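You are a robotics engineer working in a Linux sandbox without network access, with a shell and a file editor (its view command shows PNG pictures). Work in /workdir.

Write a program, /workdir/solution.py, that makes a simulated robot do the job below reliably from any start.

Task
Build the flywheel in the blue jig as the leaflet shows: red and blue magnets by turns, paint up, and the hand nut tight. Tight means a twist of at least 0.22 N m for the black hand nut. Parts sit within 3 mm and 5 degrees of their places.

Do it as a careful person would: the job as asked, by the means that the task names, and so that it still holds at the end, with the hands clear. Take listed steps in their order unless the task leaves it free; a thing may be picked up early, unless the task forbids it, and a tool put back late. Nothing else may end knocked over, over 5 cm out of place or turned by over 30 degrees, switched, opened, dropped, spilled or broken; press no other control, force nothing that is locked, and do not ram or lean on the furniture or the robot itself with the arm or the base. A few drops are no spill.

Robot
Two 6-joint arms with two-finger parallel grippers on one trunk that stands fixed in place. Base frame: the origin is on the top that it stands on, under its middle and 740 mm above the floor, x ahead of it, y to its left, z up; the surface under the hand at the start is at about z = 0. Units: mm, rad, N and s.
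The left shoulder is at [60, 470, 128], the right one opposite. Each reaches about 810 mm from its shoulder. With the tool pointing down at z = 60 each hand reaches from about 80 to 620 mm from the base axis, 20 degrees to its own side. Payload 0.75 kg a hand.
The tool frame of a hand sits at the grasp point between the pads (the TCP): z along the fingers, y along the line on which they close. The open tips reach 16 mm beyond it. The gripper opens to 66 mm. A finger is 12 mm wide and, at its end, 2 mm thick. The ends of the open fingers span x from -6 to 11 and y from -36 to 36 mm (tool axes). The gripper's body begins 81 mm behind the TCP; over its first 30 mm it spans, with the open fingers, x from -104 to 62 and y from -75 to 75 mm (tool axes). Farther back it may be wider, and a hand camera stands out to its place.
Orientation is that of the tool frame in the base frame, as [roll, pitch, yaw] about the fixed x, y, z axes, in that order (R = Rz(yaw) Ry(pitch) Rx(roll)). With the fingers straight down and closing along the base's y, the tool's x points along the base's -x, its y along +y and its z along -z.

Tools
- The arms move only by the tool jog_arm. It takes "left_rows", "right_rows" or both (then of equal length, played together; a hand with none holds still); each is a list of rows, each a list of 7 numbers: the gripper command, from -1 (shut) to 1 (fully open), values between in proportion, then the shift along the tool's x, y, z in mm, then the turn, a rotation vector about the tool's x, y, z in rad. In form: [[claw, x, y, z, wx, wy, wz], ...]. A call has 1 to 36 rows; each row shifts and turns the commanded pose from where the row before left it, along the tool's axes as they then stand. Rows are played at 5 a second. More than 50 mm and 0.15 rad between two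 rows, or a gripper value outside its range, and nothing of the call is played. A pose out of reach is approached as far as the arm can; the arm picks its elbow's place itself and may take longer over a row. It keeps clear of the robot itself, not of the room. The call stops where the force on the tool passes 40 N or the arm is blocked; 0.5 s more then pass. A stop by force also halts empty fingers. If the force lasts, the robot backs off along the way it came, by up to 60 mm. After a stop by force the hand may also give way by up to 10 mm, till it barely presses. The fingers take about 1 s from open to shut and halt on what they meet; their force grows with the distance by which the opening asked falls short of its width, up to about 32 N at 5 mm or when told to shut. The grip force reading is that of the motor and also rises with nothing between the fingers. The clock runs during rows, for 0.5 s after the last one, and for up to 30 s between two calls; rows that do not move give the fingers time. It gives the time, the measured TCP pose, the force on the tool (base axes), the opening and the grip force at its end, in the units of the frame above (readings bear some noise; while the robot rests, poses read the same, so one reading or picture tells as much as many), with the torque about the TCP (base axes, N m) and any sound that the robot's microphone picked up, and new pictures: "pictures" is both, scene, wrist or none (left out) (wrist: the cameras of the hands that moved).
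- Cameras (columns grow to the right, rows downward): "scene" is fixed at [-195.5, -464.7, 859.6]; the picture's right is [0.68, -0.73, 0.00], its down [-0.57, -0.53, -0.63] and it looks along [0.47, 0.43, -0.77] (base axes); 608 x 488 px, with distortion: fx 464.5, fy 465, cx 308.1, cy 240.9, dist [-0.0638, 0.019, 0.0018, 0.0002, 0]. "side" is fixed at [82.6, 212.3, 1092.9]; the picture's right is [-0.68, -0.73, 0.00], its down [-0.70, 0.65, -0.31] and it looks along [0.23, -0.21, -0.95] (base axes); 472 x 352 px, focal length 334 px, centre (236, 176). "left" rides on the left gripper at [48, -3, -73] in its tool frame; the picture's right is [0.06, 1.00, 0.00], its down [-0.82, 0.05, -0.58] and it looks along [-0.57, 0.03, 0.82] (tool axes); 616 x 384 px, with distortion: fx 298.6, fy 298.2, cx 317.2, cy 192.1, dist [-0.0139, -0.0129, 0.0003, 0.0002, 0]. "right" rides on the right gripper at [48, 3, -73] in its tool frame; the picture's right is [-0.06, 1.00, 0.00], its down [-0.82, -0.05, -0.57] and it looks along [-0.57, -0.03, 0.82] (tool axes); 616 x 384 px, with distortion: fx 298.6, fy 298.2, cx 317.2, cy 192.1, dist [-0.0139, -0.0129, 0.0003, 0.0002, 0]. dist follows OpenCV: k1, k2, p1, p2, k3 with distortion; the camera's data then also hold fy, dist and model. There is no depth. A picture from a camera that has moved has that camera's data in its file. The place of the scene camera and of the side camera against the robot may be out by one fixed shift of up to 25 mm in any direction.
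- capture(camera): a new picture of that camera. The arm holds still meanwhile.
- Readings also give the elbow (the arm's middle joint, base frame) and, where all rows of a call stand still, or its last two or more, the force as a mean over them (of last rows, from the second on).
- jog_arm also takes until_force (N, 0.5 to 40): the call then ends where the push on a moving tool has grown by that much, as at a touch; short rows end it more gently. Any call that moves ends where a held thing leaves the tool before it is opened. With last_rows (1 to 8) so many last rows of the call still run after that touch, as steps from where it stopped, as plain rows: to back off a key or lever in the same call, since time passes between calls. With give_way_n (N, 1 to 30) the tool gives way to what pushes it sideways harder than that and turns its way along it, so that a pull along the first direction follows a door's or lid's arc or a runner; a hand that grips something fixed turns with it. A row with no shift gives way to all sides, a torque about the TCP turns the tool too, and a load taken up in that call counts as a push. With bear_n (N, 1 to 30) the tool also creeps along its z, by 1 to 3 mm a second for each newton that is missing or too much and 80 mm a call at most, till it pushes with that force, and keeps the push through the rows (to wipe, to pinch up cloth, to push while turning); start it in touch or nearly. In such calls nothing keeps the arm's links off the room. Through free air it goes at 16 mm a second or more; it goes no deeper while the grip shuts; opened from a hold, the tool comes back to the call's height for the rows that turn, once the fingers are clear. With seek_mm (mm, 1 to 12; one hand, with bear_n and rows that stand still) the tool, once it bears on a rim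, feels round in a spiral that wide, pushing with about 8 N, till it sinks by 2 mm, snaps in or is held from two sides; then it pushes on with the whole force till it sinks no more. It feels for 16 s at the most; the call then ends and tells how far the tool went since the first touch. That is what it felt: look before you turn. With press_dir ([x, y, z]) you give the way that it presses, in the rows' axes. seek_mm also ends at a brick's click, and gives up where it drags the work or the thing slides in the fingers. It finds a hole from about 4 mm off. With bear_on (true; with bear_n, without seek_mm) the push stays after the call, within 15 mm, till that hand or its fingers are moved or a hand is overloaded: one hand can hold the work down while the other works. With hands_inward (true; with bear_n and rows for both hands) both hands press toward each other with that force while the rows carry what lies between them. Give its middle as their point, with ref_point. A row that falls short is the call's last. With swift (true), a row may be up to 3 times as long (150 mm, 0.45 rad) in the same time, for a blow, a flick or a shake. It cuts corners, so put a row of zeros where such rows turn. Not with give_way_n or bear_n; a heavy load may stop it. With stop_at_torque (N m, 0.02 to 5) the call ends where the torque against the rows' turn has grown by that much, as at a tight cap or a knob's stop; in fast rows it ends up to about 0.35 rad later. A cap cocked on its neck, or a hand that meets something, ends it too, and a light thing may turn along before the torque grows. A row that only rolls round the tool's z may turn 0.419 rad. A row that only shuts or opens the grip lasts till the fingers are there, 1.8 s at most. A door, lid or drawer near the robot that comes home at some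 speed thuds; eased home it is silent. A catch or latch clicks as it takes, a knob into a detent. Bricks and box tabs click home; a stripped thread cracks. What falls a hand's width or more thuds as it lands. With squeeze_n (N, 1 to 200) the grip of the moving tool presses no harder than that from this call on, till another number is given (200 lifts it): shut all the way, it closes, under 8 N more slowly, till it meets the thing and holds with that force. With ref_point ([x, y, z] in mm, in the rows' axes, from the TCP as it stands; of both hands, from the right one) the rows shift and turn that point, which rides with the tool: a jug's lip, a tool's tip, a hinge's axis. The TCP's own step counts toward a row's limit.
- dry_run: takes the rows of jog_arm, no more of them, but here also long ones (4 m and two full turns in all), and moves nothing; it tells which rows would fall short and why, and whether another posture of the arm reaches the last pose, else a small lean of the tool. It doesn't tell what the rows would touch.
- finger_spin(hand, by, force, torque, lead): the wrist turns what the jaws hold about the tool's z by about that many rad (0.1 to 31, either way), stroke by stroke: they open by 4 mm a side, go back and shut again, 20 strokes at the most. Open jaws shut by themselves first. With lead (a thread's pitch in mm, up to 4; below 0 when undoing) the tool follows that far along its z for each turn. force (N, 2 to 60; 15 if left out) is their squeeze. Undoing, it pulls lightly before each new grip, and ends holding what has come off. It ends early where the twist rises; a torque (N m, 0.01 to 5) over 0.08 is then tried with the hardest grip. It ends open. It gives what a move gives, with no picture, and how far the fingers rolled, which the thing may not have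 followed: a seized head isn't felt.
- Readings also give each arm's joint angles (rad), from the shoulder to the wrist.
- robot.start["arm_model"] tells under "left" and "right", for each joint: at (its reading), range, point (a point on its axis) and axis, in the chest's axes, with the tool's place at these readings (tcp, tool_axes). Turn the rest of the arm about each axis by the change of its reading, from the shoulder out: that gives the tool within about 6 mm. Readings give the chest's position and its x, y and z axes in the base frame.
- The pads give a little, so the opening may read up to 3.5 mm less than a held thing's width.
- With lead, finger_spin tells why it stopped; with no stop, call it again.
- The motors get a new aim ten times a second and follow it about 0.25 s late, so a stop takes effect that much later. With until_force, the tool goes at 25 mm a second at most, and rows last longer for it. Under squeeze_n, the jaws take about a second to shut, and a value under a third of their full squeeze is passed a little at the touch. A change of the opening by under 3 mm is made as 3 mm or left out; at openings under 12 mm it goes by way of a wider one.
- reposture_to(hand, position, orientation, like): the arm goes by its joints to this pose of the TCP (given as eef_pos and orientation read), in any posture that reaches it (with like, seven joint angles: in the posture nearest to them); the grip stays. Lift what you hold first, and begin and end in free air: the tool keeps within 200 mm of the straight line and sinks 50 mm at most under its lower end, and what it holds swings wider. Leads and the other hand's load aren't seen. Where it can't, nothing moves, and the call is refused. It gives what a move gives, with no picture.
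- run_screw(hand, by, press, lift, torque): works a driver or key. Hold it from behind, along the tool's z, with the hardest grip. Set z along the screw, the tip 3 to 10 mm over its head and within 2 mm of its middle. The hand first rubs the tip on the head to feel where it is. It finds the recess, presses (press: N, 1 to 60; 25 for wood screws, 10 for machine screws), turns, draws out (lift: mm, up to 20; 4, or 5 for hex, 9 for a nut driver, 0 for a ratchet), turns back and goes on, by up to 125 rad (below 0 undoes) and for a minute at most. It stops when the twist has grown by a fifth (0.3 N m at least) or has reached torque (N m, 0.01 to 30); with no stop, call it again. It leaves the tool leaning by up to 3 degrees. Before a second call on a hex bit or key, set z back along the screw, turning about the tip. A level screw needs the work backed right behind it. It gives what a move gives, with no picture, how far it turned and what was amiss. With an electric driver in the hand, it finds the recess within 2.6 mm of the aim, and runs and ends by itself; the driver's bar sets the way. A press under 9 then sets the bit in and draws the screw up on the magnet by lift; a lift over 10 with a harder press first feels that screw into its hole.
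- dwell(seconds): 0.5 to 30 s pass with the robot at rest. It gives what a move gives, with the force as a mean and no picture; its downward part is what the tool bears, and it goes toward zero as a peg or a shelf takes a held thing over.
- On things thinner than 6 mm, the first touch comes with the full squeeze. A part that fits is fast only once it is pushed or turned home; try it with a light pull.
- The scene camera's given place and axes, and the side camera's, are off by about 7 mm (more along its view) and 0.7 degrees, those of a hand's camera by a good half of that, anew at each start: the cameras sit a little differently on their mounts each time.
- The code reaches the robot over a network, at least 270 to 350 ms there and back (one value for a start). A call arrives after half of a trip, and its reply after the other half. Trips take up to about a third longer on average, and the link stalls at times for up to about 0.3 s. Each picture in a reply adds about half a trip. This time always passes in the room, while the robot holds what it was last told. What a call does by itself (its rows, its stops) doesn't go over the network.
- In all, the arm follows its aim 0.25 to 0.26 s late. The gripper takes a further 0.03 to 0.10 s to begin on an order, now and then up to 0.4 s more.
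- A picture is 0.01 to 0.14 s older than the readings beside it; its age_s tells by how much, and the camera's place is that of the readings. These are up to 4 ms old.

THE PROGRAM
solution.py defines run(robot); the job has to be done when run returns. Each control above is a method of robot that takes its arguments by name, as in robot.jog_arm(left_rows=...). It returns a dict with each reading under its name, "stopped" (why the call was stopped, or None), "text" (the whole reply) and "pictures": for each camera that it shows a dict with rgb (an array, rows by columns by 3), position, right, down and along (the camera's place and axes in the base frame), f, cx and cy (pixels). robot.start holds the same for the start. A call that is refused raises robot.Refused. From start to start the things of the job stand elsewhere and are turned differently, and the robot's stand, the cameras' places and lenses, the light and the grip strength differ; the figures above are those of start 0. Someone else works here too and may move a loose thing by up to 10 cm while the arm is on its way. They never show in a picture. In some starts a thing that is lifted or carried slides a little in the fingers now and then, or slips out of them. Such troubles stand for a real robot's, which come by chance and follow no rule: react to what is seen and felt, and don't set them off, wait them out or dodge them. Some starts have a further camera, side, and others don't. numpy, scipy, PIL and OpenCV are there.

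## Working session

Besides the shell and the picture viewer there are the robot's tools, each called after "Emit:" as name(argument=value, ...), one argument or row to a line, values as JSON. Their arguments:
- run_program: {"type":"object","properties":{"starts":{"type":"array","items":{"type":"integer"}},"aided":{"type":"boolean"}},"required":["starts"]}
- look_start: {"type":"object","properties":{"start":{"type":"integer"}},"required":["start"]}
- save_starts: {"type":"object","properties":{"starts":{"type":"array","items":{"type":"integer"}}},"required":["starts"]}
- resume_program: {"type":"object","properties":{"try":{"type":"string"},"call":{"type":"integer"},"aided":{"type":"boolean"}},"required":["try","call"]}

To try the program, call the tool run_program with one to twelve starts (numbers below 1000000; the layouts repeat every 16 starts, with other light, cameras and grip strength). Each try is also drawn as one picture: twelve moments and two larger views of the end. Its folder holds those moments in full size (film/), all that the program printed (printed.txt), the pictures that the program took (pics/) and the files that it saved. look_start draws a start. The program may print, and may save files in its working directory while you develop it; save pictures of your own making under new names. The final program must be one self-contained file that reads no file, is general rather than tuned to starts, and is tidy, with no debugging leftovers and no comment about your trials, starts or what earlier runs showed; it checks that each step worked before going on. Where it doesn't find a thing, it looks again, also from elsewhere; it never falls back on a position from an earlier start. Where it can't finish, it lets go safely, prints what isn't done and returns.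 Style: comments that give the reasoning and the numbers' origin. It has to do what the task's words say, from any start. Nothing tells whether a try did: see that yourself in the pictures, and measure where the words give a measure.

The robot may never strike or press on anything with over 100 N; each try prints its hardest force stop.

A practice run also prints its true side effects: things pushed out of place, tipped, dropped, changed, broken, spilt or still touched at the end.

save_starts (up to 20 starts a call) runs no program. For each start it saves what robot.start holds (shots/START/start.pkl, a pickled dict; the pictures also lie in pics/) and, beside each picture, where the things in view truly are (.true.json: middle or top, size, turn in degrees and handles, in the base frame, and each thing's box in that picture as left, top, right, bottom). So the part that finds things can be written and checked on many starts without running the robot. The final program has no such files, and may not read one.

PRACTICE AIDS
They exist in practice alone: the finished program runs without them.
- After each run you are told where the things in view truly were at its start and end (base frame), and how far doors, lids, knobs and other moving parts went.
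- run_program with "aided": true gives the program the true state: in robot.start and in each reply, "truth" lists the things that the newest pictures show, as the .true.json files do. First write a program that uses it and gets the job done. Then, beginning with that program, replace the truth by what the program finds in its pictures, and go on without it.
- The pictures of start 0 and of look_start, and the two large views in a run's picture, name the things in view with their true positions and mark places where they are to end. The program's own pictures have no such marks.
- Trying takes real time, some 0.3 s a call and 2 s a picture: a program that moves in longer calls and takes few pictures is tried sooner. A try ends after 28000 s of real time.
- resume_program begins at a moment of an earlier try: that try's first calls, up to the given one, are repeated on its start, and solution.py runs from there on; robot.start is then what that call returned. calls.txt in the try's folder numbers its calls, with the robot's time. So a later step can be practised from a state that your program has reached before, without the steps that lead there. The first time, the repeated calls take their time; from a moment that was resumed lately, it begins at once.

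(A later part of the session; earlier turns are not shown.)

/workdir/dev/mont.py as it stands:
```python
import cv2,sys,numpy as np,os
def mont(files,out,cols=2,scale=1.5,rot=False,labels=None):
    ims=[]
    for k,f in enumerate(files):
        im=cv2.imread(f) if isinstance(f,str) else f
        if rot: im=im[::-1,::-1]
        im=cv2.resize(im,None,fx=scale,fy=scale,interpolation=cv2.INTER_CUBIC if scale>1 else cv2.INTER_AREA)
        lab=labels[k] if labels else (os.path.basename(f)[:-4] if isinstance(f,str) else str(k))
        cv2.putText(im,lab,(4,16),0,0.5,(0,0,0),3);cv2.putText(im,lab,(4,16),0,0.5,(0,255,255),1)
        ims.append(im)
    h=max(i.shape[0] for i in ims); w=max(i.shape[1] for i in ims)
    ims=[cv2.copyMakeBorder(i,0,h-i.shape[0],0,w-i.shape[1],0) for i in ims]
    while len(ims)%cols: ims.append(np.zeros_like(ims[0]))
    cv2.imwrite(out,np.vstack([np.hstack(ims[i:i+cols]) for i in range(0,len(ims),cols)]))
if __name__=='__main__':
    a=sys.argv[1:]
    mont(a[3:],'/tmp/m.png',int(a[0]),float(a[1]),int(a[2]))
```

Emit:
run_program(
  starts=[192,193,194,195,196,197,198,199,201,205,206,207],
  aided=true,
)

```text
start 192: the program ran to its end; ended at 1596 s after 490 calls; force stops 0; side effects: none; picture: runs/025_start192/film.png
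truly, at the start (base frame, mm): flywheel cup middle [128.0, 111.0, 17.0], turned -151.0 degrees; flywheel hub middle [367.0, 200.0, 12.0], turned -51.0 degrees; steel rivet middle [104.0, -267.0, 11.0], turned 154.0 degrees; steel rivet middle [246.0, -328.0, 11.0], turned 41.0 degrees; steel rivet middle [503.0, -369.0, 11.0], turned -135.0 degrees; steel rivet middle [498.0, -237.0, 11.0], turned 97.0 degrees; steel rivet middle [386.0, -385.0, 11.0], turned -64.0 degrees; steel rivet middle [217.0, -385.0, 11.0], turned 83.0 degrees; magnet cage middle [338.0, 350.0, 13.0], turned -63.0 degrees; red magnet middle [122.0, -22.0, 12.0], turned 180.0 degrees; blue magnet middle [181.0, -236.0, 12.0], turned -100.0 degrees; red magnet middle [309.0, -152.0, 17.0], turned 0.0 degrees; blue magnet middle [302.0, -251.0, 12.0], turned -17.0 degrees; red magnet middle [224.0, -99.0, 12.0], turned 100.0 degrees; blue magnet middle [351.0, -208.0, 17.0], turned 0.0 degrees; red magnet middle [393.0, -152.0, 17.0], turned 0.0 degrees
truly, at the end (base frame, mm): flywheel cup middle [320.0, 10.0, 47.0], turned -90.0 degrees; flywheel hub middle [320.0, 10.0, 46.0], turned -90.0 degrees; steel rivet middle [319.0, 37.0, 33.0], turned 131.0 degrees; steel rivet middle [320.0, -17.0, 33.0], turned -40.0 degrees; steel rivet middle [296.0, -4.0, 33.0], turned 91.0 degrees; steel rivet middle [343.0, -4.0, 33.0], turned 159.0 degrees; steel rivet middle [343.0, 24.0, 33.0], turned -24.0 degrees; steel rivet middle [296.0, 24.0, 33.0], turned -125.0 degrees; magnet cage middle [320.0, 10.0, 47.0], turned -88.0 degrees; red magnet middle [319.0, 56.0, 48.0], turned 92.0 degrees; blue magnet middle [354.0, -23.0, 48.0], turned -44.0 degrees; red magnet middle [321.0, -37.0,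 48.0], turned -88.0 degrees; blue magnet middle [352.0, 44.0, 48.0], turned 47.0 degrees; red magnet middle [273.0, 9.0, 48.0], turned -178.0 degrees; blue magnet middle [287.0, -24.0, 48.0], turned -132.0 degrees; red magnet middle [367.0, 11.0, 48.0], turned 1.0 degrees
The flywheel is built and the nut is tight.
t 1595.6 cpu 160 MB 255

start 193: the program ran to its end; ended at 1259 s after 410 calls; force stops 0; side effects: none; picture: runs/025_start193/film.png
truly, at the start (base frame, mm): flywheel cup middle [177.0, 27.0, 17.0], turned -49.0 degrees; flywheel hub middle [336.0, 14.0, 12.0], turned -165.0 degrees; steel rivet middle [396.0, -467.0, 11.0], turned 133.0 degrees; steel rivet middle [352.0, -245.0, 11.0], turned 82.0 degrees; steel rivet middle [385.0, -165.0, 11.0], turned 77.0 degrees; steel rivet middle [440.0, -77.0, 11.0], turned -107.0 degrees; steel rivet middle [438.0, -431.0, 11.0], turned -40.0 degrees; magnet cage middle [289.0, 203.0, 13.0], turned 74.0 degrees; red magnet middle [68.0, -140.0, 12.0], turned -67.0 degrees; blue magnet middle [169.0, -359.0, 4.0], turned -39.0 degrees; red magnet middle [139.0, -153.0, 12.0], turned -137.0 degrees; blue magnet middle [259.0, -358.0, 17.0], turned 0.0 degrees; red magnet middle [301.0, -302.0, 17.0], turned 0.0 degrees; blue magnet middle [301.0, -358.0, 17.0], turned 0.0 degrees; red magnet middle [370.0, -307.0, 17.0], turned -178.0 degrees; blue magnet middle [343.0, -358.0, 17.0], turned 0.0 degrees
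truly, at the end (base frame, mm): flywheel cup middle [270.0, -140.0, 47.0], turned -90.0 degrees; flywheel hub middle [270.0, -140.0, 46.0], turned -90.0 degrees; steel rivet middle [270.0, -113.0, 33.0], turned -133.0 degrees; steel rivet middle [246.0, -127.0, 33.0], turned 164.0 degrees; steel rivet middle [293.0, -127.0, 33.0], turned 34.0 degrees; steel rivet middle [293.0, -154.0, 33.0], turned 139.0 degrees; steel rivet middle [270.0, -167.0, 33.0], turned 20.0 degrees; steel rivet middle [246.0, -154.0, 33.0], turned -14.0 degrees; magnet cage middle [270.0, -139.0, 47.0], turned 90.0 degrees; red magnet middle [269.0, -188.0, 48.0], turned -91.0 degrees; blue magnet middle [236.0, -173.0, 48.0], turned -135.0 degrees; red magnet middle [270.0, -92.0, 48.0], turned 90.0 degrees; blue magnet middle [303.0, -174.0, 48.0], turned -46.0 degrees; red magnet middle [317.0, -139.0, 48.0], turned 1.0 degrees; blue magnet middle [303.0, -106.0, 48.0], turned 44.0 degrees; red magnet middle [222.0, -138.0, 48.0], turned 179.0 degrees
The flywheel is built and the nut is tight.
t 1259.0 cpu 110 MB 259

start 194: the program ran to its end; ended at 1820 s after 515 calls; force stops 0; side effects: none; picture: runs/025_start194/film.png
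truly, at the start (base frame, mm): flywheel cup middle [218.0, -15.0, 17.0], turned 82.0 degrees; flywheel hub middle [473.0, -144.0, 12.0], turned 160.0 degrees; steel rivet middle [520.0, -563.0, 11.0], turned 140.0 degrees; steel rivet middle [233.0, -338.0, 7.0], turned -152.0 degrees; steel rivet middle [403.0, -587.0, 11.0], turned 157.0 degrees; steel rivet middle [177.0, -362.0, 11.0], turned 71.0 degrees; steel rivet middle [149.0, -628.0, 11.0], turned -55.0 degrees; steel rivet middle [205.0, -242.0, 11.0], turned 20.0 degrees; magnet cage middle [250.0, 187.0, 13.0], turned 39.0 degrees; red magnet middle [169.0, -301.0, 12.0], turned -18.0 degrees; blue magnet middle [200.0, -474.0, 12.0], turned -135.0 degrees; red magnet middle [309.0, -352.0, 17.0], turned 0.0 degrees; blue magnet middle [233.0, -378.0, 16.0], turned -88.0 degrees; red magnet middle [357.0, -310.0, 12.0], turned -31.0 degrees; blue magnet middle [351.0, -408.0, 17.0], turned 0.0 degrees; red magnet middle [393.0, -352.0, 17.0], turned 0.0 degrees
truly, at the end (base frame, mm): flywheel cup middle [320.0, -190.0, 47.0], turned 90.0 degrees; flywheel hub middle [320.0, -190.0, 46.0], turned -92.0 degrees; steel rivet middle [321.0, -163.0, 33.0], turned -51.0 degrees; steel rivet middle [297.0, -203.0, 33.0], turned 41.0 degrees; steel rivet middle [344.0, -177.0, 33.0], turned 15.0 degrees; magnet cage middle [320.0, -190.0, 47.0], turned 1.0 degrees; red magnet middle [320.0, -143.0, 48.0], turned 91.0 degrees; blue magnet middle [285.0, -158.0, 48.0], turned 137.0 degrees; red magnet middle [367.0, -190.0, 48.0], turned 1.0 degrees; blue magnet middle [287.0, -224.0, 48.0], turned -134.0 degrees; red magnet middle [273.0, -190.0, 48.0], turned -179.0 degrees; blue magnet middle [352.0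, -155.0, 52.0], turned 48.0 degrees; red magnet middle [320.0, -238.0, 48.0], turned -90.0 degrees; blue magnet middle [354.0, -223.0, 48.0], turned -44.0 degrees; magnet liner middle [432.0, 1.0, 8.0], turned -146.0 degrees; clamp bar middle [584.0, -602.0, 6.0], turned 124.0 degrees
Not done, because no blue magnet was found. Not in place: 1 x blue magnet, 1 x liner, 1 x bar, 1 x nut.
t 1819.7 cpu 157 MB 256

start 195: the program ran to its end; ended at 2257 s after 495 calls; force stops 0; side effects: none; picture: runs/025_start195/film.png
truly, at the start (base frame, mm): flywheel cup middle [230.0, 255.0, 17.0], turned -1.0 degrees; flywheel hub middle [374.0, 116.0, 12.0], turned -39.0 degrees; steel rivet middle [85.0, -278.0, 11.0], turned 173.0 degrees; steel rivet middle [571.0, -220.0, 11.0], turned -42.0 degrees; steel rivet middle [320.0, -384.0, 11.0], turned 49.0 degrees; steel rivet middle [71.0, -228.0, 11.0], turned -101.0 degrees; steel rivet middle [121.0, -355.0, 11.0], turned -66.0 degrees; magnet cage middle [440.0, 392.0, 13.0], turned -21.0 degrees; red magnet middle [142.0, -85.0, 12.0], turned 125.0 degrees; blue magnet middle [123.0, -183.0, 4.0], turned 119.0 degrees; red magnet middle [209.0, -152.0, 17.0], turned 0.0 degrees; blue magnet middle [209.0, -208.0, 17.0], turned 0.0 degrees; red magnet middle [251.0, -152.0, 17.0], turned 0.0 degrees; blue magnet middle [251.0, -208.0, 17.0], turned 0.0 degrees; red magnet middle [310.0, -115.0, 12.0], turned 128.0 degrees; blue magnet middle [363.0, -105.0, 12.0], turned -26.0 degrees
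truly, at the end (base frame, mm): flywheel cup middle [220.0, 10.0, 47.0], turned -90.0 degrees; flywheel hub middle [220.0, 10.0, 46.0], turned -90.0 degrees; steel rivet middle [244.0, 23.0, 33.0], turned 130.0 degrees; steel rivet middle [221.0, 37.0, 33.0], turned 163.0 degrees; steel rivet middle [197.0, 23.0, 33.0], turned -122.0 degrees; steel rivet middle [197.0, -4.0, 33.0], turned -86.0 degrees; steel rivet middle [220.0, -17.0, 33.0], turned -103.0 degrees; steel rivet middle [251.0, 44.0, 38.0], turned 5.0 degrees; magnet cage middle [440.0, 392.0, 13.0], turned -21.0 degrees; red magnet middle [142.0, -85.0, 12.0], turned 125.0 degrees; blue magnet middle [123.0, -183.0, 4.0], turned 119.0 degrees; red magnet middle [209.0, -152.0, 17.0], turned 0.0 degrees; blue magnet middle [209.0, -208.0, 17.0], turned 0.0 degrees; red magnet middle [251.0, -152.0, 17.0], turned 0.0 degrees; blue magnet middle [251.0, -208.0, 17.0], turned 0.0 degrees; red magnet middle [310.0, -115.0, 12.0], turned 128.0 degrees
Not done, because the rivet couldn't be set in. Not in place: 1 x rivet, 1 x cage, 4 x red magnet, 4 x blue magnet, 1 x liner, 1 x bar, 1 x nut.
t 2256.6 cpu 462 MB 264

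start 196: the program ran to its end; ended at 2430 s after 556 calls; force stops 0; side effects: none; picture: runs/025_start196/film.png
truly, at the start (base frame, mm): flywheel cup middle [190.0, 214.0, 17.0], turned 150.0 degrees; flywheel hub middle [359.0, 158.0, 12.0], turned -4.0 degrees; steel rivet middle [176.0, 53.0, 11.0], turned -89.0 degrees; steel rivet middle [286.0, -389.0, 11.0], turned -160.0 degrees; steel rivet middle [268.0, -144.0, 16.0], turned -160.0 degrees; steel rivet middle [474.0, -293.0, 11.0], turned 154.0 degrees; steel rivet middle [574.0, -378.0, 11.0], turned -27.0 degrees; steel rivet middle [543.0, -342.0, 11.0], turned -112.0 degrees; magnet cage middle [232.0, 428.0, 13.0], turned -38.0 degrees; red magnet middle [166.0, -139.0, 12.0], turned 169.0 degrees; blue magnet middle [240.0, -267.0, 12.0], turned 29.0 degrees; red magnet middle [203.0, -68.0, 12.0], turned 168.0 degrees; blue magnet middle [309.0, -208.0, 17.0], turned 0.0 degrees; red magnet middle [351.0, -152.0, 17.0], turned 0.0 degrees; blue magnet middle [351.0, -208.0, 17.0], turned 0.0 degrees; red magnet middle [415.0, -147.0, 17.0], turned -148.0 degrees
truly, at the end (base frame, mm): flywheel cup middle [320.0, 10.0, 47.0], turned 90.0 degrees; flywheel hub middle [320.0, 10.0, 46.0], turned -88.0 degrees; steel rivet middle [319.0, 37.0, 33.0], turned 71.0 degrees; steel rivet middle [343.0, 24.0, 33.0], turned -170.0 degrees; steel rivet middle [343.0, -5.0, 43.0], turned -35.0 degrees; steel rivet middle [301.0, 19.0, 43.0], turned 1.0 degrees; steel rivet middle [296.0, 27.0, 43.0], turned -50.0 degrees; steel rivet middle [296.0, -4.0, 33.0], turned -6.0 degrees; magnet cage middle [319.0, 10.0, 47.0], turned -46.0 degrees; red magnet middle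 [320.0, 57.0, 48.0], turned 88.0 degrees; blue magnet middle [240.0, -267.0, 12.0], turned 29.0 degrees; red magnet middle [272.0, 11.0, 48.0], turned -180.0 degrees; blue magnet middle [309.0, -208.0, 17.0], turned 0.0 degrees; red magnet middle [318.0, -37.0, 48.0], turned -92.0 degrees; blue magnet middle [351.0, -208.0, 17.0], turned 0.0 degrees; red magnet middle [367.0, 9.0, 48.0], turned -2.0 degrees
Not done, because dev: time. Not in place: 1 x rivet, 4 x blue magnet, 1 x liner, 1 x bar, 1 x nut.
t 2429.6 cpu 502 MB 249

start 197: the program ran to its end; ended at 1300 s after 423 calls; force stops 0; side effects: none; picture: runs/025_start197/film.png
truly, at the start (base frame, mm): flywheel cup middle [234.0, 205.0, 17.0], turned -48.0 degrees; flywheel hub middle [408.0, 57.0, 12.0], turned -25.0 degrees; steel rivet middle [426.0, -349.0, 11.0], turned -137.0 degrees; steel rivet middle [304.0, -394.0, 11.0], turned 81.0 degrees; steel rivet middle [416.0, -302.0, 11.0], turned -177.0 degrees; steel rivet middle [384.0, -163.0, 4.0], turned -83.0 degrees; steel rivet middle [495.0, -327.0, 11.0], turned 149.0 degrees; magnet cage middle [274.0, 417.0, 13.0], turned -24.0 degrees; red magnet middle [137.0, -54.0, 12.0], turned -152.0 degrees; blue magnet middle [134.0, -257.0, 12.0], turned 121.0 degrees; red magnet middle [251.0, -91.0, 12.0], turned -44.0 degrees; blue magnet middle [259.0, -208.0, 17.0], turned 0.0 degrees; red magnet middle [334.0, -99.0, 12.0], turned -170.0 degrees; blue magnet middle [229.0, -256.0, 12.0], turned 161.0 degrees; red magnet middle [343.0, -152.0, 17.0], turned 0.0 degrees; blue magnet middle [404.0, -221.0, 12.0], turned -169.0 degrees
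truly, at the end (base frame, mm): flywheel cup middle [270.0, 10.0, 47.0], turned -90.0 degrees; flywheel hub middle [270.0, 10.0, 46.0], turned -89.0 degrees; steel rivet middle [293.0, 23.0, 33.0], turned -156.0 degrees; steel rivet middle [271.0, -17.0, 33.0], turned -97.0 degrees; steel rivet middle [247.0, -4.0, 33.0], turned -107.0 degrees; steel rivet middle [270.0, 37.0, 33.0], turned -111.0 degrees; steel rivet middle [294.0, -4.0, 33.0], turned -143.0 degrees; steel rivet middle [246.0, 23.0, 33.0], turned -94.0 degrees; magnet cage middle [270.0, 10.0, 47.0], turned -89.0 degrees; red magnet middle [270.0, 57.0, 48.0], turned 92.0 degrees; blue magnet middle [303.0, 44.0, 48.0], turned 45.0 degrees; red magnet middle [318.0, 11.0, 48.0], turned 1.0 degrees; blue magnet middle [305.0, -22.0, 48.0], turned -44.0 degrees; red magnet middle [223.0, 11.0, 48.0], turned -178.0 degrees; blue magnet middle [237.0, 43.0, 48.0], turned 136.0 degrees; red magnet middle [271.0, -37.0, 48.0], turned -90.0 degrees
The flywheel is built and the nut is tight.
t 1299.9 cpu 112 MB 255

start 198: the program ran to its end; ended at 1247 s after 408 calls; force stops 0; side effects: none; picture: runs/025_start198/film.png
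truly, at the start (base frame, mm): flywheel cup middle [208.0, 8.0, 17.0], turned -18.0 degrees; flywheel hub middle [170.0, -160.0, 12.0], turned 98.0 degrees; steel rivet middle [172.0, -610.0, 11.0], turned 37.0 degrees; steel rivet middle [459.0, -214.0, 11.0], turned -68.0 degrees; steel rivet middle [458.0, -477.0, 11.0], turned 143.0 degrees; steel rivet middle [578.0, -453.0, 11.0], turned -170.0 degrees; steel rivet middle [105.0, -336.0, 11.0], turned -8.0 degrees; steel rivet middle [190.0, -260.0, 11.0], turned 164.0 degrees; magnet cage middle [256.0, 179.0, 13.0], turned 29.0 degrees; red magnet middle [267.0, -352.0, 17.0], turned 0.0 degrees; blue magnet middle [263.0, -448.0, 12.0], turned -60.0 degrees; red magnet middle [289.0, -302.0, 12.0], turned 99.0 degrees; blue magnet middle [319.0, -464.0, 12.0], turned -83.0 degrees; red magnet middle [371.0, -287.0, 12.0], turned -127.0 degrees; blue magnet middle [351.0, -408.0, 17.0], turned 0.0 degrees; red magnet middle [438.0, -383.0, 5.0], turned -153.0 degrees
truly, at the end (base frame, mm): flywheel cup middle [320.0, -190.0, 47.0], turned -90.0 degrees; flywheel hub middle [320.0, -190.0, 46.0], turned -90.0 degrees; magnet cage middle [320.0, -191.0, 47.0], turned 0.0 degrees; red magnet middle [367.0, -191.0, 48.0], turned 0.0 degrees; blue magnet middle [353.0, -224.0, 48.0], turned -46.0 degrees; red magnet middle [273.0, -190.0, 48.0], turned 178.0 degrees; blue magnet middle [287.0, -224.0, 48.0], turned -134.0 degrees; blue magnet middle [354.0, -156.0, 48.0], turned 44.0 degrees; red magnet middle [321.0, -143.0, 48.0], turned 90.0 degrees; blue magnet middle [286.0, -157.0, 48.0], turned 134.0 degrees; magnet liner middle [320.0, -190.0, 54.0], turned -88.0 degrees; clamp bar middle [321.0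, -190.0, 67.0], turned -92.0 degrees; black hand nut middle [320.0, -190.0, 84.0], turned -107.0 degrees; terminal plate middle [355.0, 540.0, 17.0], turned -75.0 degrees; red hand nut middle [450.0, 565.0, 11.0], turned -90.0 degrees; leaflet middle [610.0, -201.0, 133.0], turned -84.0 degrees
The flywheel is built and the nut is tight.
t 1247.0 cpu 108 MB 250

start 199: the program ran to its end; ended at 1546 s after 495 calls; force stops 0; side effects: none; picture: runs/025_start199/film.png
truly, at the start (base frame, mm): flywheel cup middle [156.0, 230.0, 17.0], turned 47.0 degrees; flywheel hub middle [116.0, 64.0, 12.0], turned 13.0 degrees; steel rivet middle [43.0, -126.0, 11.0], turned -43.0 degrees; steel rivet middle [414.0, -232.0, 11.0], turned 41.0 degrees; steel rivet middle [475.0, -294.0, 11.0], turned 97.0 degrees; steel rivet middle [296.0, -212.0, 11.0], turned 23.0 degrees; steel rivet middle [125.0, -126.0, 11.0], turned -16.0 degrees; steel rivet middle [406.0, -85.0, 11.0], turned 122.0 degrees; magnet cage middle [415.0, 154.0, 13.0], turned 4.0 degrees; red magnet middle [130.0, -69.0, 12.0], turned 106.0 degrees; blue magnet middle [206.0, -205.0, 4.0], turned -83.0 degrees; red magnet middle [270.0, -51.0, 12.0], turned 73.0 degrees; blue magnet middle [259.0, -158.0, 17.0], turned 0.0 degrees; red magnet middle [322.0, -38.0, 12.0], turned 13.0 degrees; blue magnet middle [301.0, -158.0, 17.0], turned 0.0 degrees; red magnet middle [367.0, -102.0, 17.0], turned -30.0 degrees
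truly, at the end (base frame, mm): flywheel cup middle [270.0, 60.0, 47.0], turned 91.0 degrees; flywheel hub middle [270.0, 60.0, 46.0], turned -88.0 degrees; steel rivet middle [271.0, 33.0, 33.0], turned -9.0 degrees; steel rivet middle [293.0, 74.0, 33.0], turned 52.0 degrees; steel rivet middle [247.0, 46.0, 33.0], turned 95.0 degrees; steel rivet middle [247.0, 73.0, 33.0], turned 132.0 degrees; steel rivet middle [270.0, 87.0, 33.0], turned -12.0 degrees; steel rivet middle [294.0, 47.0, 33.0], turned 45.0 degrees; magnet cage middle [270.0, 60.0, 47.0], turned -45.0 degrees; red magnet middle [223.0, 61.0, 48.0], turned 179.0 degrees; blue magnet middle [305.0, 93.0, 48.0], turned 43.0 degrees; red magnet middle [317.0, 61.0, 48.0], turned 0.0 degrees; blue magnet middle [237.0, 27.0, 48.0], turned -135.0 degrees; red magnet middle [269.0, 13.0, 48.0], turned -90.0 degrees; blue magnet middle [303.0, 26.0, 48.0], turned -46.0 degrees; red magnet middle [271.0, 107.0, 48.0], turned 89.0 degrees
The flywheel is built and the nut is tight.
t 1546.0 cpu 128 MB 264

start 201: the program ran to its end; ended at 1401 s after 460 calls; force stops 1, the hardest at 53 N; side effects: none; picture: runs/025_start201/film.png
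truly, at the start (base frame, mm): flywheel cup middle [381.0, 333.0, 17.0], turned 155.0 degrees; flywheel hub middle [307.0, 125.0, 12.0], turned -70.0 degrees; steel rivet middle [192.0, -300.0, 11.0], turned 119.0 degrees; steel rivet middle [189.0, -365.0, 11.0], turned 173.0 degrees; steel rivet middle [518.0, -354.0, 11.0], turned -96.0 degrees; steel rivet middle [606.0, -349.0, 11.0], turned 5.0 degrees; steel rivet middle [283.0, -223.0, 11.0], turned -28.0 degrees; steel rivet middle [221.0, -351.0, 11.0], turned 164.0 degrees; magnet cage middle [93.0, 180.0, 13.0], turned -117.0 degrees; red magnet middle [291.0, -190.0, 12.0], turned 5.0 degrees; blue magnet middle [100.0, -294.0, 12.0], turned -125.0 degrees; red magnet middle [309.0, -252.0, 17.0], turned 0.0 degrees; blue magnet middle [309.0, -308.0, 17.0], turned 0.0 degrees; red magnet middle [351.0, -252.0, 17.0], turned 0.0 degrees; blue magnet middle [351.0, -308.0, 17.0], turned 0.0 degrees; red magnet middle [393.0, -252.0, 17.0], turned 0.0 degrees
truly, at the end (base frame, mm): flywheel cup middle [320.0, -90.0, 47.0], turned 90.0 degrees; flywheel hub middle [320.0, -90.0, 46.0], turned -91.0 degrees; steel rivet middle [321.0, -62.0, 33.0], turned 140.0 degrees; steel rivet middle [344.0, -104.0, 33.0], turned 111.0 degrees; steel rivet middle [297.0, -104.0, 33.0], turned 48.0 degrees; steel rivet middle [344.0, -76.0, 33.0], turned 114.0 degrees; steel rivet middle [320.0, -117.0, 33.0], turned 151.0 degrees; steel rivet middle [297.0, -76.0, 33.0], turned -92.0 degrees; magnet cage middle [321.0, -89.0, 47.0], turned -136.0 degrees; red magnet middle [321.0, -42.0, 48.0], turned 89.0 degrees; blue magnet middle [286.0, -122.0, 48.0], turned -136.0 degrees; red magnet middle [319.0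, -137.0, 48.0], turned -91.0 degrees; blue magnet middle [354.0, -123.0, 48.0], turned -46.0 degrees; red magnet middle [368.0, -91.0, 48.0], turned -1.0 degrees; blue magnet middle [354.0, -57.0, 48.0], turned 44.0 degrees; red magnet middle [273.0, -89.0, 48.0], turned 179.0 degrees
The flywheel is built and the nut is tight.
t 1401.2 cpu 117 MB 250

start 205: the program ran to its end; ended at 1364 s after 461 calls; force stops 0; side effects: none; picture: runs/025_start205/film.png
truly, at the start (base frame, mm): flywheel cup middle [406.0, 137.0, 17.0], turned -84.0 degrees; flywheel hub middle [197.0, 31.0, 12.0], turned -80.0 degrees; steel rivet middle [481.0, -172.0, 11.0], turned -82.0 degrees; steel rivet middle [416.0, -444.0, 11.0], turned 30.0 degrees; steel rivet middle [464.0, -466.0, 11.0], turned -13.0 degrees; steel rivet middle [448.0, -358.0, 11.0], turned 14.0 degrees; steel rivet middle [118.0, -281.0, 11.0], turned -43.0 degrees; steel rivet middle [184.0, -252.0, 11.0], turned 179.0 degrees; magnet cage middle [262.0, 229.0, 13.0], turned 69.0 degrees; red magnet middle [353.0, -136.0, 12.0], turned 71.0 degrees; blue magnet middle [220.0, -267.0, 5.0], turned -21.0 degrees; red magnet middle [309.0, -202.0, 17.0], turned 0.0 degrees; blue magnet middle [309.0, -258.0, 17.0], turned 0.0 degrees; red magnet middle [351.0, -202.0, 17.0], turned 0.0 degrees; blue magnet middle [351.0, -258.0, 17.0], turned 0.0 degrees; red magnet middle [429.0, -150.0, 12.0], turned 71.0 degrees
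truly, at the end (base frame, mm): flywheel cup middle [320.0, -40.0, 47.0], turned -90.0 degrees; flywheel hub middle [320.0, -40.0, 46.0], turned -91.0 degrees; steel rivet middle [297.0, -26.0, 33.0], turned 20.0 degrees; steel rivet middle [344.0, -54.0, 33.0], turned 10.0 degrees; steel rivet middle [320.0, -67.0, 33.0], turned -111.0 degrees; steel rivet middle [321.0, -14.0, 33.0], turned 118.0 degrees; steel rivet middle [344.0, -27.0, 33.0], turned -107.0 degrees; steel rivet middle [297.0, -53.0, 33.0], turned 120.0 degrees; magnet cage middle [320.0, -40.0, 47.0], turned 134.0 degrees; red magnet middle [273.0, -40.0, 48.0], turned -180.0 degrees; blue magnet middle [287.0, -73.0, 48.0], turned -137.0 degrees; red magnet middle [319.0, -87.0, 48.0], turned -91.0 degrees; blue magnet middle [354.0, -7.0, 48.0], turned 45.0 degrees; red magnet middle [367.0, -41.0, 48.0], turned 1.0 degrees; blue magnet middle [353.0, -74.0, 48.0], turned -47.0 degrees; red magnet middle [321.0, 6.0, 48.0], turned 89.0 degrees
The flywheel is built and the nut is tight.
t 1363.7 cpu 123 MB 259

start 206: the program ran to its end; ended at 1340 s after 449 calls; force stops 0; side effects: none; picture: runs/025_start206/film.png
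truly, at the start (base frame, mm): flywheel cup middle [166.0, -101.0, 17.0], turned 172.0 degrees; flywheel hub middle [323.0, 131.0, 12.0], turned 166.0 degrees; steel rivet middle [387.0, -298.0, 4.0], turned -9.0 degrees; steel rivet middle [141.0, -218.0, 11.0], turned -59.0 degrees; steel rivet middle [251.0, -239.0, 16.0], turned 34.0 degrees; steel rivet middle [231.0, -416.0, 11.0], turned 55.0 degrees; steel rivet middle [391.0, -150.0, 11.0], turned 40.0 degrees; steel rivet middle [466.0, -24.0, 11.0], turned 74.0 degrees; magnet cage middle [161.0, 127.0, 13.0], turned -94.0 degrees; red magnet middle [267.0, -202.0, 17.0], turned 0.0 degrees; blue magnet middle [186.0, -367.0, 12.0], turned 153.0 degrees; red magnet middle [309.0, -202.0, 17.0], turned 0.0 degrees; blue magnet middle [309.0, -258.0, 17.0], turned 0.0 degrees; red magnet middle [351.0, -202.0, 17.0], turned 0.0 degrees; blue magnet middle [340.0, -312.0, 12.0], turned -125.0 degrees; red magnet middle [463.0, -245.0, 12.0], turned -114.0 degrees
truly, at the end (base frame, mm): flywheel cup middle [320.0, -40.0, 47.0], turned 90.0 degrees; flywheel hub middle [320.0, -40.0, 46.0], turned -90.0 degrees; steel rivet middle [343.0, -53.0, 33.0], turned 27.0 degrees; steel rivet middle [320.0, -12.0, 33.0], turned -2.0 degrees; steel rivet middle [297.0, -27.0, 33.0], turned 163.0 degrees; steel rivet middle [343.0, -26.0, 33.0], turned 107.0 degrees; steel rivet middle [296.0, -54.0, 33.0], turned 62.0 degrees; steel rivet middle [320.0, -67.0, 33.0], turned 102.0 degrees; magnet cage middle [320.0, -40.0, 47.0], turned -46.0 degrees; red magnet middle [320.0, 7.0, 48.0], turned 88.0 degrees; blue magnet middle [286.0, -73.0, 48.0], turned -137.0 degrees; red magnet middle [367.0, -41.0,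 48.0], turned -2.0 degrees; blue magnet middle [354.0, -7.0, 48.0], turned 43.0 degrees; red magnet middle [319.0, -86.0, 48.0], turned -91.0 degrees; blue magnet middle [353.0, -74.0, 48.0], turned -46.0 degrees; red magnet middle [272.0, -40.0, 48.0], turned -179.0 degrees
The flywheel is built and the nut is tight.
t 1339.5 cpu 107 MB 260

start 207: the program ran to its end; ended at 2192 s after 797 calls; force stops 0; side effects: none; picture: runs/025_start207/film.png
truly, at the start (base frame, mm): flywheel cup middle [67.0, 144.0, 17.0], turned -24.0 degrees; flywheel hub middle [398.0, 30.0, 12.0], turned 24.0 degrees; steel rivet middle [203.0, -223.0, 11.0], turned 157.0 degrees; steel rivet middle [396.0, -244.0, 11.0], turned 127.0 degrees; steel rivet middle [417.0, -341.0, 11.0], turned 37.0 degrees; steel rivet middle [266.0, -29.0, 11.0], turned -156.0 degrees; steel rivet middle [205.0, -358.0, 11.0], turned 140.0 degrees; steel rivet middle [446.0, -294.0, 11.0], turned 26.0 degrees; magnet cage middle [282.0, 467.0, 13.0], turned 99.0 degrees; red magnet middle [211.0, -43.0, 12.0], turned 136.0 degrees; blue magnet middle [190.0, -156.0, 17.0], turned 163.0 degrees; red magnet middle [259.0, -102.0, 17.0], turned 0.0 degrees; blue magnet middle [259.0, -158.0, 17.0], turned 0.0 degrees; red magnet middle [301.0, -102.0, 17.0], turned 0.0 degrees; blue magnet middle [301.0, -158.0, 17.0], turned 0.0 degrees; red magnet middle [387.0, -43.0, 12.0], turned -110.0 degrees
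truly, at the end (base frame, mm): flywheel cup middle [270.0, 60.0, 47.0], turned 90.0 degrees; flywheel hub middle [270.0, 60.0, 46.0], turned -89.0 degrees; steel rivet middle [294.0, 46.0, 33.0], turned 57.0 degrees; steel rivet middle [293.0, 73.0, 33.0], turned 139.0 degrees; steel rivet middle [270.0, 33.0, 33.0], turned 105.0 degrees; steel rivet middle [247.0, 46.0, 33.0], turned 135.0 degrees; steel rivet middle [247.0, 73.0, 33.0], turned 103.0 degrees; steel rivet middle [270.0, 87.0, 33.0], turned 52.0 degrees; magnet cage middle [270.0, 61.0, 47.0], turned 48.0 degrees; red magnet middle [211.0, -43.0, 12.0], turned 136.0 degrees; blue magnet middle [190.0, -156.0, 17.0], turned 163.0 degrees; red magnet middle [317.0, 63.0, 48.0], turned 3.0 degrees; blue magnet middle [259.0, -158.0, 17.0], turned 0.0 degrees; red magnet middle [273.0, 14.0, 48.0], turned -87.0 degrees; blue magnet middle [301.0, -158.0, 17.0], turned 0.0 degrees; red magnet middle [29.0, -186.0, 12.0], turned -1.0 degrees
Not done, because the red magnet couldn't be set in. Not in place: 3 x red magnet, 4 x blue magnet, 1 x liner, 1 x bar, 1 x nut.
t 2191.6 cpu 265 MB 234
```

```bash
cd /workdir/runs; for s in 192 193 197 198 199 201 205 206 194; do echo == $s; grep -E "TROUBLE|SEARCH|REVIEW|TAKE OUT|CRASH|rising" 025_start$s/out.txt | cut -c1-110 | head -24; done
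```

```text
== 192
103 381    rising first
111 412 SEARCH rivet [ 502.44 -242.46   11.  ] 120
150 548 SEARCH rivet [324.5    6.59   0.  ] 600
198 776 SEARCH rivet [324.5    6.59   0.  ] 600
295 1080 REVIEW red magnet (-48.4 0.0 35.5 t0.0 h180.0) 34 0.19
407 1428    rising first
== 193
231 765 REVIEW red magnet (-48.4 0.0 35.5 t0.0 h180.0) 51 0.30
343 1112    rising first
== 197
355 1149    rising first
== 198
344 1105    rising first
== 199
249 849 REVIEW red magnet (-0.0 -48.4 35.5 t0.0 h-90.0) 34 0.29
352 1176    rising first
411 1350    rising first
424 1390    rising first
== 201
64 285 TROUBLE the arm stopped: stopped in row 5 (right hand): the held thing left the tool; the commanded pos
66 288 TROUBLE the arm stopped: stopped in row 5 (right hand): the force on the tool passed its limit at 53 N 
70 301 SEARCH rivet [ 193.95 -304.01   11.  ] 120
298 992 SEARCH blue magnet [ 354.72 -330.91   12.  ] 120
376 1227    rising first
== 205
276 886 SEARCH blue magnet [ 356.92 -274.58   12.  ] 120
370 1176    rising first
== 206
148 530 TROUBLE the rivet won't go in
157 549 TROUBLE the rivet won't go in
366 1170    rising first
== 194
135 486 SEARCH rivet [ 215.07 -377.47   11.  ] 120
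241 811 REVIEW red magnet (-0.0 -48.4 35.5 t0.0 h-90.0) 34 0.23
263 874 TROUBLE the blue magnet won't go in
290 948 TROUBLE the arm stopped: stopped in row 6 (right hand): the held thing left the tool; the commanded po
291 950    rising first
329 1078 REVIEW red magnet (-0.0 -48.4 35.5 t0.0 h-90.0) 39 0.32
338 1116 SEARCH blue magnet [ 344.32 -405.75   17.  ] 120
368 1216 TROUBLE the blue magnet won't go in
393 1286 TAKE OUT blue magnet
393 1286 SEARCH blue magnet [ 313.65 -189.72    0.  ] 120
402 1320 SEARCH blue magnet [ 313.65 -189.72    0.  ] 600
438 1476 SEARCH blue magnet [ 313.65 -189.72    0.  ] 600
476 1648 SEARCH blue magnet [ 313.65 -189.72    0.  ] 600
```

```bash
cd /workdir/runs; for d in 025_* 023_start1{2,3}* ; do a=$(stat -c %Y $(ls $d/ck/*.pkl | head -1)); b=$(stat -c %Y $d/out.txt); echo $d $(date -d @$a +%H:%M) $(date -d @$b +%H:%M) $(tail -1 $d/out.txt | cut -c1-40) $(ls $d/pics | wc -l); done; ls -la --time-style=full-iso 025_start192 | head -20; uptime; free -m
```

```text
025_start192 17:38 19:33 490 1596 END cpu 160 572
025_start193 17:38 19:06 410 1259 END cpu 110 438
025_start194 17:37 19:35 515 1820 END cpu 157 734
025_start195 17:38 19:23 495 2257 END cpu 462 792
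025_start196 17:38 19:38 556 2430 END cpu 502 900
025_start197 17:38 19:20 423 1300 END cpu 112 454
025_start198 17:34 19:08 408 1247 END cpu 108 450
025_start199 17:38 19:27 495 1546 END cpu 128 504
025_start201 17:38 19:36 460 1401 END cpu 117 478
025_start205 17:38 19:31 461 1364 END cpu 123 484
025_start206 17:38 19:26 449 1340 END cpu 107 464
025_start207 17:37 23:33 797 2192 END cpu 265 1232
023_start129 12:15 14:14 442 1307 END cpu 114 452
023_start130 12:15 14:56 670 2638 END cpu 352 1064
023_start132 12:13 14:31 425 1292 END cpu 103 430
023_start133 12:16 14:28 441 1312 END cpu 121 458
023_start134 12:15 14:16 414 1209 END cpu 108 436
023_start135 12:15 14:32 601 1950 END cpu 151 626
023_start138 12:13 13:56 394 1208 END cpu 106 416
023_start139 12:14 14:50 507 1614 END cpu 176 582
total 202172
drwxr-xr-x   6 agent agent      4096 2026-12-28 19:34:53.966562327 +0000 .
drwxr-xr-x 135 agent agent      4096 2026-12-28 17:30:17.238204893 +0000 ..
-rw-r--r--   1 agent agent      9888 1970-01-01 00:00:00.000000000 +0000 calls.txt
drwxr-xr-x   2 agent agent      4096 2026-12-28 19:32:59.714556865 +0000 ck
drwxr-xr-x   2 agent agent      4096 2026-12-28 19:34:53.866562322 +0000 film
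-rw-r--r--   1 agent agent   1204369 1970-01-01 00:00:00.000000000 +0000 film.png
-rw-r--r--   1 agent agent    205364 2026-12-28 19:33:35.138558559 +0000 out.txt
drwxr-xr-x   2 agent agent     20480 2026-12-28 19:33:12.735330376 +0000 pics
-rw-r--r--   1 agent agent        68 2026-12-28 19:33:35.138558559 +0000 printed.txt
-rw-r--r--   1 agent agent 205350069 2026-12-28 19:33:35.138558559 +0000 replies.pkl
drwxr-xr-x   2 agent agent     24576 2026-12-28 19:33:13.054557503 +0000 snaps
-rw-r--r--   1 agent agent    155789 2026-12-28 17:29:24.243810698 +0000 solution.py
 23:35:58 up 1 day, 50 min,  0 users,  load average: 0.10, 0.03, 0.01
               total        used        free      shared  buff/cache   available
Mem:            3984         439        3416          13         418        3544
Swap:              0           0           0
```

```bash
cd /workdir/runs; for f in $(ls 025_start207/ck/*.pkl | awk 'NR%6==0'); do echo -n "$(basename $f .pkl)@$(date -d @$(stat -c %Y $f) +%H:%M) "; done; echo; grep -E "TROUBLE|SEARCH|REVIEW|TAKE OUT|CRASH|PART|deliver" 025_start207/out.txt | awk '$1>190' | cut -c1-130 | head -60
```

```text
0052@17:42 0086@17:47 0114@17:53 0145@17:59 0179@18:09 0216@18:22 0276@18:54 0364@19:47 0454@20:36 0540@21:25 0627@22:09 0714@22:50 
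195 636    deliver ('cost 0.2', '(48.4 0.0 35.5 t0.0 h0.0)')
209 669 REVIEW red magnet (-0.0 -48.4 35.5 t0.0 h-90.0) 26 0.19
218 698 TAKE OUT red magnet
218 698 SEARCH red magnet [267.66  60.78   0.  ] 120
226 730 PART red magnet 0.57 (384.0 -42.2 -0.0 t0.0 h-115.2) ('right', 0.1)
233 748    deliver ('cost 0.1', '(-0.0 -48.4 35.5 t0.0 h-90.0)')
263 820 TROUBLE the red magnet won't go in
266 825    deliver False
270 834 PART red magnet 2.00 (119.9 -25.8 0.0 t0.0 h-60.0) ('right', 0.1)
276 857    deliver ('cost 0.1', '(-0.0 -48.4 35.5 t0.0 h-90.0)')
306 930 TROUBLE the red magnet won't go in
309 934    deliver False
313 944 PART red magnet 2.00 (104.7 -69.9 0.0 t0.0 h-80.0) ('right', 0.1)
318 957    deliver ('cost 0.1', '(-0.0 -48.4 35.5 t0.0 h-90.0)')
348 1030 TROUBLE the red magnet won't go in
351 1035    deliver False
356 1050 PART red magnet 2.00 (118.9 21.6 0.0 t0.0 h60.0) ('right', 0.5)
364 1080    deliver ('cost 0.3', '(-0.0 -48.4 35.5 t0.0 h-90.0)')
395 1160 TROUBLE the red magnet won't go in
398 1165    deliver False
402 1175 PART red magnet 2.00 (106.9 -160.9 0.0 t0.0 h-20.0) ('right', 0.1)
409 1195    deliver ('cost 0.1', '(-0.0 -48.4 35.5 t0.0 h-90.0)')
439 1272 TROUBLE the red magnet won't go in
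442 1277    deliver False
446 1289 PART red magnet 2.00 (31.3 -190.1 0.0 t0.0 h0.0) ('right', 0.1)
454 1311    deliver ('cost 0.0', '(-0.0 -48.4 35.5 t0.0 h-90.0)')
484 1390 TROUBLE the red magnet won't go in
487 1395    deliver False
491 1405 PART red magnet 2.00 (105.3 -71.1 0.0 t0.0 h-80.0) ('right', 0.1)
497 1427    deliver ('cost 0.1', '(-0.0 -48.4 35.5 t0.0 h-90.0)')
527 1500 TROUBLE the red magnet won't go in
530 1505    deliver False
534 1515 PART red magnet 2.00 (119.6 18.3 0.0 t0.0 h-40.0) ('right', 0.4)
540 1539    deliver ('cost 0.2', '(-0.0 -48.4 35.5 t0.0 h-90.0)')
570 1612 TROUBLE the red magnet won't go in
573 1616    deliver False
577 1627 PART red magnet 2.00 (107.1 -161.0 0.0 t0.0 h-20.0) ('right', 0.1)
584 1647    deliver ('cost 0.1', '(-0.0 -48.4 35.5 t0.0 h-90.0)')
614 1724 TROUBLE the red magnet won't go in
617 1729    deliver False
621 1741 PART red magnet 2.00 (31.6 -190.2 0.0 t0.0 h0.0) ('right', 0.1)
627 1761    deliver ('cost 0.1', '(-0.0 -48.4 35.5 t0.0 h-90.0)')
657 1839 TROUBLE the red magnet won't go in
660 1844    deliver False
664 1853 PART red magnet 2.00 (104.3 -72.0 0.0 t0.0 h-80.0) ('right', 0.1)
670 1868    deliver ('cost 0.1', '(-0.0 -48.4 35.5 t0.0 h-90.0)')
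700 1945 TROUBLE the red magnet won't go in
703 1950    deliver False
707 1960 PART red magnet 2.00 (119.6 20.1 0.0 t0.0 h-40.0) ('right', 0.4)
714 1984    deliver ('cost 0.6', '(-0.0 -48.4 35.5 t0.0 h-90.0)')
744 2058 TROUBLE the red magnet won't go in
747 2063    deliver False
751 2073 PART red magnet 2.00 (105.4 -159.9 0.0 t0.0 h-20.0) ('right', 0.1)
758 2093    deliver ('cost 0.1', '(-0.0 -48.4 35.5 t0.0 h-90.0)')
788 2167 TROUBLE the red magnet won't go in
```

```bash
cd /workdir/dev; export OMP_NUM_THREADS=1; grep -v " ~ " ../runs/025_start207/out.txt | awk '$1>=168 && $1<=226' | grep -vE " fit | feel | at | marks " | cut -c1-190 | tail -62; cat sn.py | head -12; ls ../runs/025_start207/snaps | awk -F_ '$1>=185 && $1<=219' | grep -E "check|guide" | tr '\n' ' '
```

```text
172 569    deliver ('cost 0.1', '(-0.0 -48.4 35.5 t0.0 h-90.0)')
173 576    jig 0.62 0.66 [0.0 -0.7 0.5|0.2 -0.0 -0.0]
173 576    guide 0.67 0.38 [-0.2 0.0 0.2|0.0 -0.0 -5.7]
173 576    over [6.6 -0.2 41.4|0.0 -0.1 7.0]
174 578    jig 0.61 0.61 [0.4 -0.6 0.3|0.2 -0.2 -0.1]
174 578    guide 0.67 0.37 [-0.3 -0.1 0.3|-0.0 0.0 -5.6]
174 578    over [0.2 1.6 32.4|-0.1 0.1 0.1]
175 581    depth 21.1 [0.6 0.8 21.0|0.4 -0.4 -0.1]
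175 581    room 7.6
176 584    sink to 14.0
176 584    depth 14.9 [-1.4 0.4 14.8|-0.2 0.5 -0.1]
180 593    jig 0.53 0.84 [-0.2 -0.5 -1.0|-0.3 0.5 0.1]
180 593    check seated 0.28 = 0.53 0.54, 1.00 [-4.4 0.9 0.4|-0.1 0.1 -4.7] proud 0.36 = 0.52 0.70 [-6.1 1.2 6.9|0.3 -2.1 -1.9]
181 596    jig 0.57 0.66 [0.0 -0.5 0.2|0.2 -0.1 0.0]
183 600    pressed to 4.1 of 1.8
184 602    pressed to 1.2 of -0.9
185 603    pressed to 1.2 of -3.5
187 612    jig 0.61 0.86 [0.7 -0.0 0.1|0.2 0.5 0.2]
187 612    check seated 0.27 = 0.46 0.60, 1.00 [-5.3 0.3 0.4|0.0 -0.0 -2.4] proud 0.22 = 0.39 0.58 [-3.5 -0.0 2.3|-0.9 1.2 -4.8]
187 612 PART red magnet 0.65 (260.3 -99.8 5.0 t0.0 h0.0) ('right', 0.4)
189 622    plan cost 0.4 lean 10 opening 16.2 goal 0
194 634    grip 4.9 of 6.2
195 636    deliver ('cost 0.2', '(48.4 0.0 35.5 t0.0 h0.0)')
196 641    jig 0.65 0.62 [0.6 -1.0 0.7|-0.2 -0.0 0.1]
196 641    guide 0.65 0.49 [0.3 0.3 0.2|0.0 -0.0 0.4]
196 641    over [0.7 -5.7 42.3|-0.1 -0.3 -6.6]
197 644    jig 0.70 0.61 [0.8 -1.1 0.5|-0.3 0.0 0.2]
197 644    guide 0.64 0.49 [0.4 0.4 0.2|0.0 -0.0 0.5]
197 644    over [-0.7 0.7 39.6|0.6 -0.0 0.2]
198 646    depth 29.4 [0.7 2.0 29.1|1.2 -0.0 -0.5]
199 648    jig 0.70 0.60 [0.5 -1.2 0.8|-0.2 0.0 0.2]
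199 648    guide 0.67 0.51 [0.4 0.5 0.2|0.0 -0.0 0.4]
199 648    over [0.9 1.3 36.8|0.5 0.0 -0.2]
200 651    depth 25.2 [-0.6 1.6 25.0|0.5 -0.3 0.2]
200 651    room 8.2
201 653    sink to 13.5
201 653    depth 24.8 [0.2 2.9 24.4|1.3 0.2 0.3]
202 655    sink to 13.5
202 655    depth 24.7 [0.0 3.1 24.2|1.7 0.3 0.0]
203 657    jig 0.72 0.62 [1.0 -0.7 0.8|0.2 -0.2 0.6]
203 657    guide 0.64 0.50 [0.5 0.5 0.3|-0.0 0.0 0.6]
203 657    over [-1.9 -0.2 38.4|0.3 1.0 -0.9]
204 660    depth 23.1 [-0.6 0.0 23.0|-0.2 -0.2 0.2]
204 660    room 8.5
205 661    sink to 13.0
205 661    depth 12.9 [0.0 0.8 12.8|-0.2 -0.6 -0.2]
209 669    jig 0.63 0.80 [1.2 -0.3 1.1|0.0 -0.4 0.2]
209 669 REVIEW red magnet (-0.0 -48.4 35.5 t0.0 h-90.0) 26 0.19
209 669    check seated 0.40 = 0.57 0.70, 1.00 [-0.1 0.5 -0.2|0.1 -0.1 -1.1] proud 0.39 = 0.54 0.72 [-0.5 -0.6 7.0|3.3 -1.0 3.2]
210 673    jig 0.66 0.94 [1.2 -0.8 0.5|0.6 -0.1 0.1]
210 673    check seated 0.02 = 0.14 0.16, 1.00 [-5.3 -0.1 -0.2|0.0 -0.0 -0.1] proud 0.41 = 0.63 0.66 [-4.1 -1.7 7.0|2.0 2.7 -0.4]
211 678    jig 0.61 0.64 [0.5 -0.2 0.5|0.1 -0.4 0.4]
213 682    pressed to 2.6 of 2.0
214 683    pressed to 0.9 of -2.4
215 685    pressed to 0.9 of -3.5
217 692    jig 0.60 0.53 [0.6 -0.4 -0.4|0.0 0.0 0.4]
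217 692    check seated 0.19 = 0.44 0.42, 1.00 [-5.1 0.9 -0.2|-0.1 -0.0 -5.0] proud 0.20 = 0.37 0.54 [-3.4 -2.0 8.5|-4.3 -0.0 -2.8]
218 698    jig 0.46 0.78 [-3.0 0.4 -0.8|-0.2 -0.4 0.3]
218 698    check seated 0.11 = 0.35 0.33, 1.00 [-5.2 0.7 -0.2|-0.0 -0.0 -4.4] proud 0.18 = 0.31 0.58 [-2.7 -0.4 5.5|-0.1 1.4 0.1]
218 698 TAKE OUT red magnet
218 698 SEARCH red magnet [267.66  60.78   0.  ] 120
226 730 PART red magnet 0.57 (384.0 -42.2 -0.0 t0.0 h-115.2) ('right', 0.1)
"""sn.py RUN pattern [cols] [size]: montage of snaps"""
import sys,glob,cv2,os,re
from mont import mont
fs=[f for r in sorted(glob.glob(f'/workdir/runs/{sys.argv[1]}')) for f in sorted(glob.glob(r+'/snaps/*.jpg')) if re.search(sys.argv[2],os.path.basename(f))]
cols=int(sys.argv[3]) if len(sys.argv)>3 else 4;size=int(sys.argv[4]) if len(sys.argv)>4 else 400
ims=[cv2.imread(f) for f in fs][:36]
mont([cv2.resize(i,None,fx=size/max(i.shape[:2]),fy=size/max(i.shape[:2]),interpolation=cv2.INTER_AREA) for i in ims],'/tmp/m.png',cols,1,labels=[f.split('start')[-1].split('/')[0]+':'+os.path.basename(f)[:-4] for f in fs]);print(len(fs))
0187_check_proud.jpg 0187_check_red_magnet.jpg 0196_guide.jpg 0197_guide.jpg 0199_guide.jpg 0203_guide.jpg 0209_check_proud.jpg 0209_check_red_magnet.jpg 0210_check_proud.jpg 0210_check_red_magnet.jpg 0217_check_proud.jpg 0217_check_red_magnet.jpg 0218_check_proud.jpg 0218_check_red_magnet.jpg 
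```

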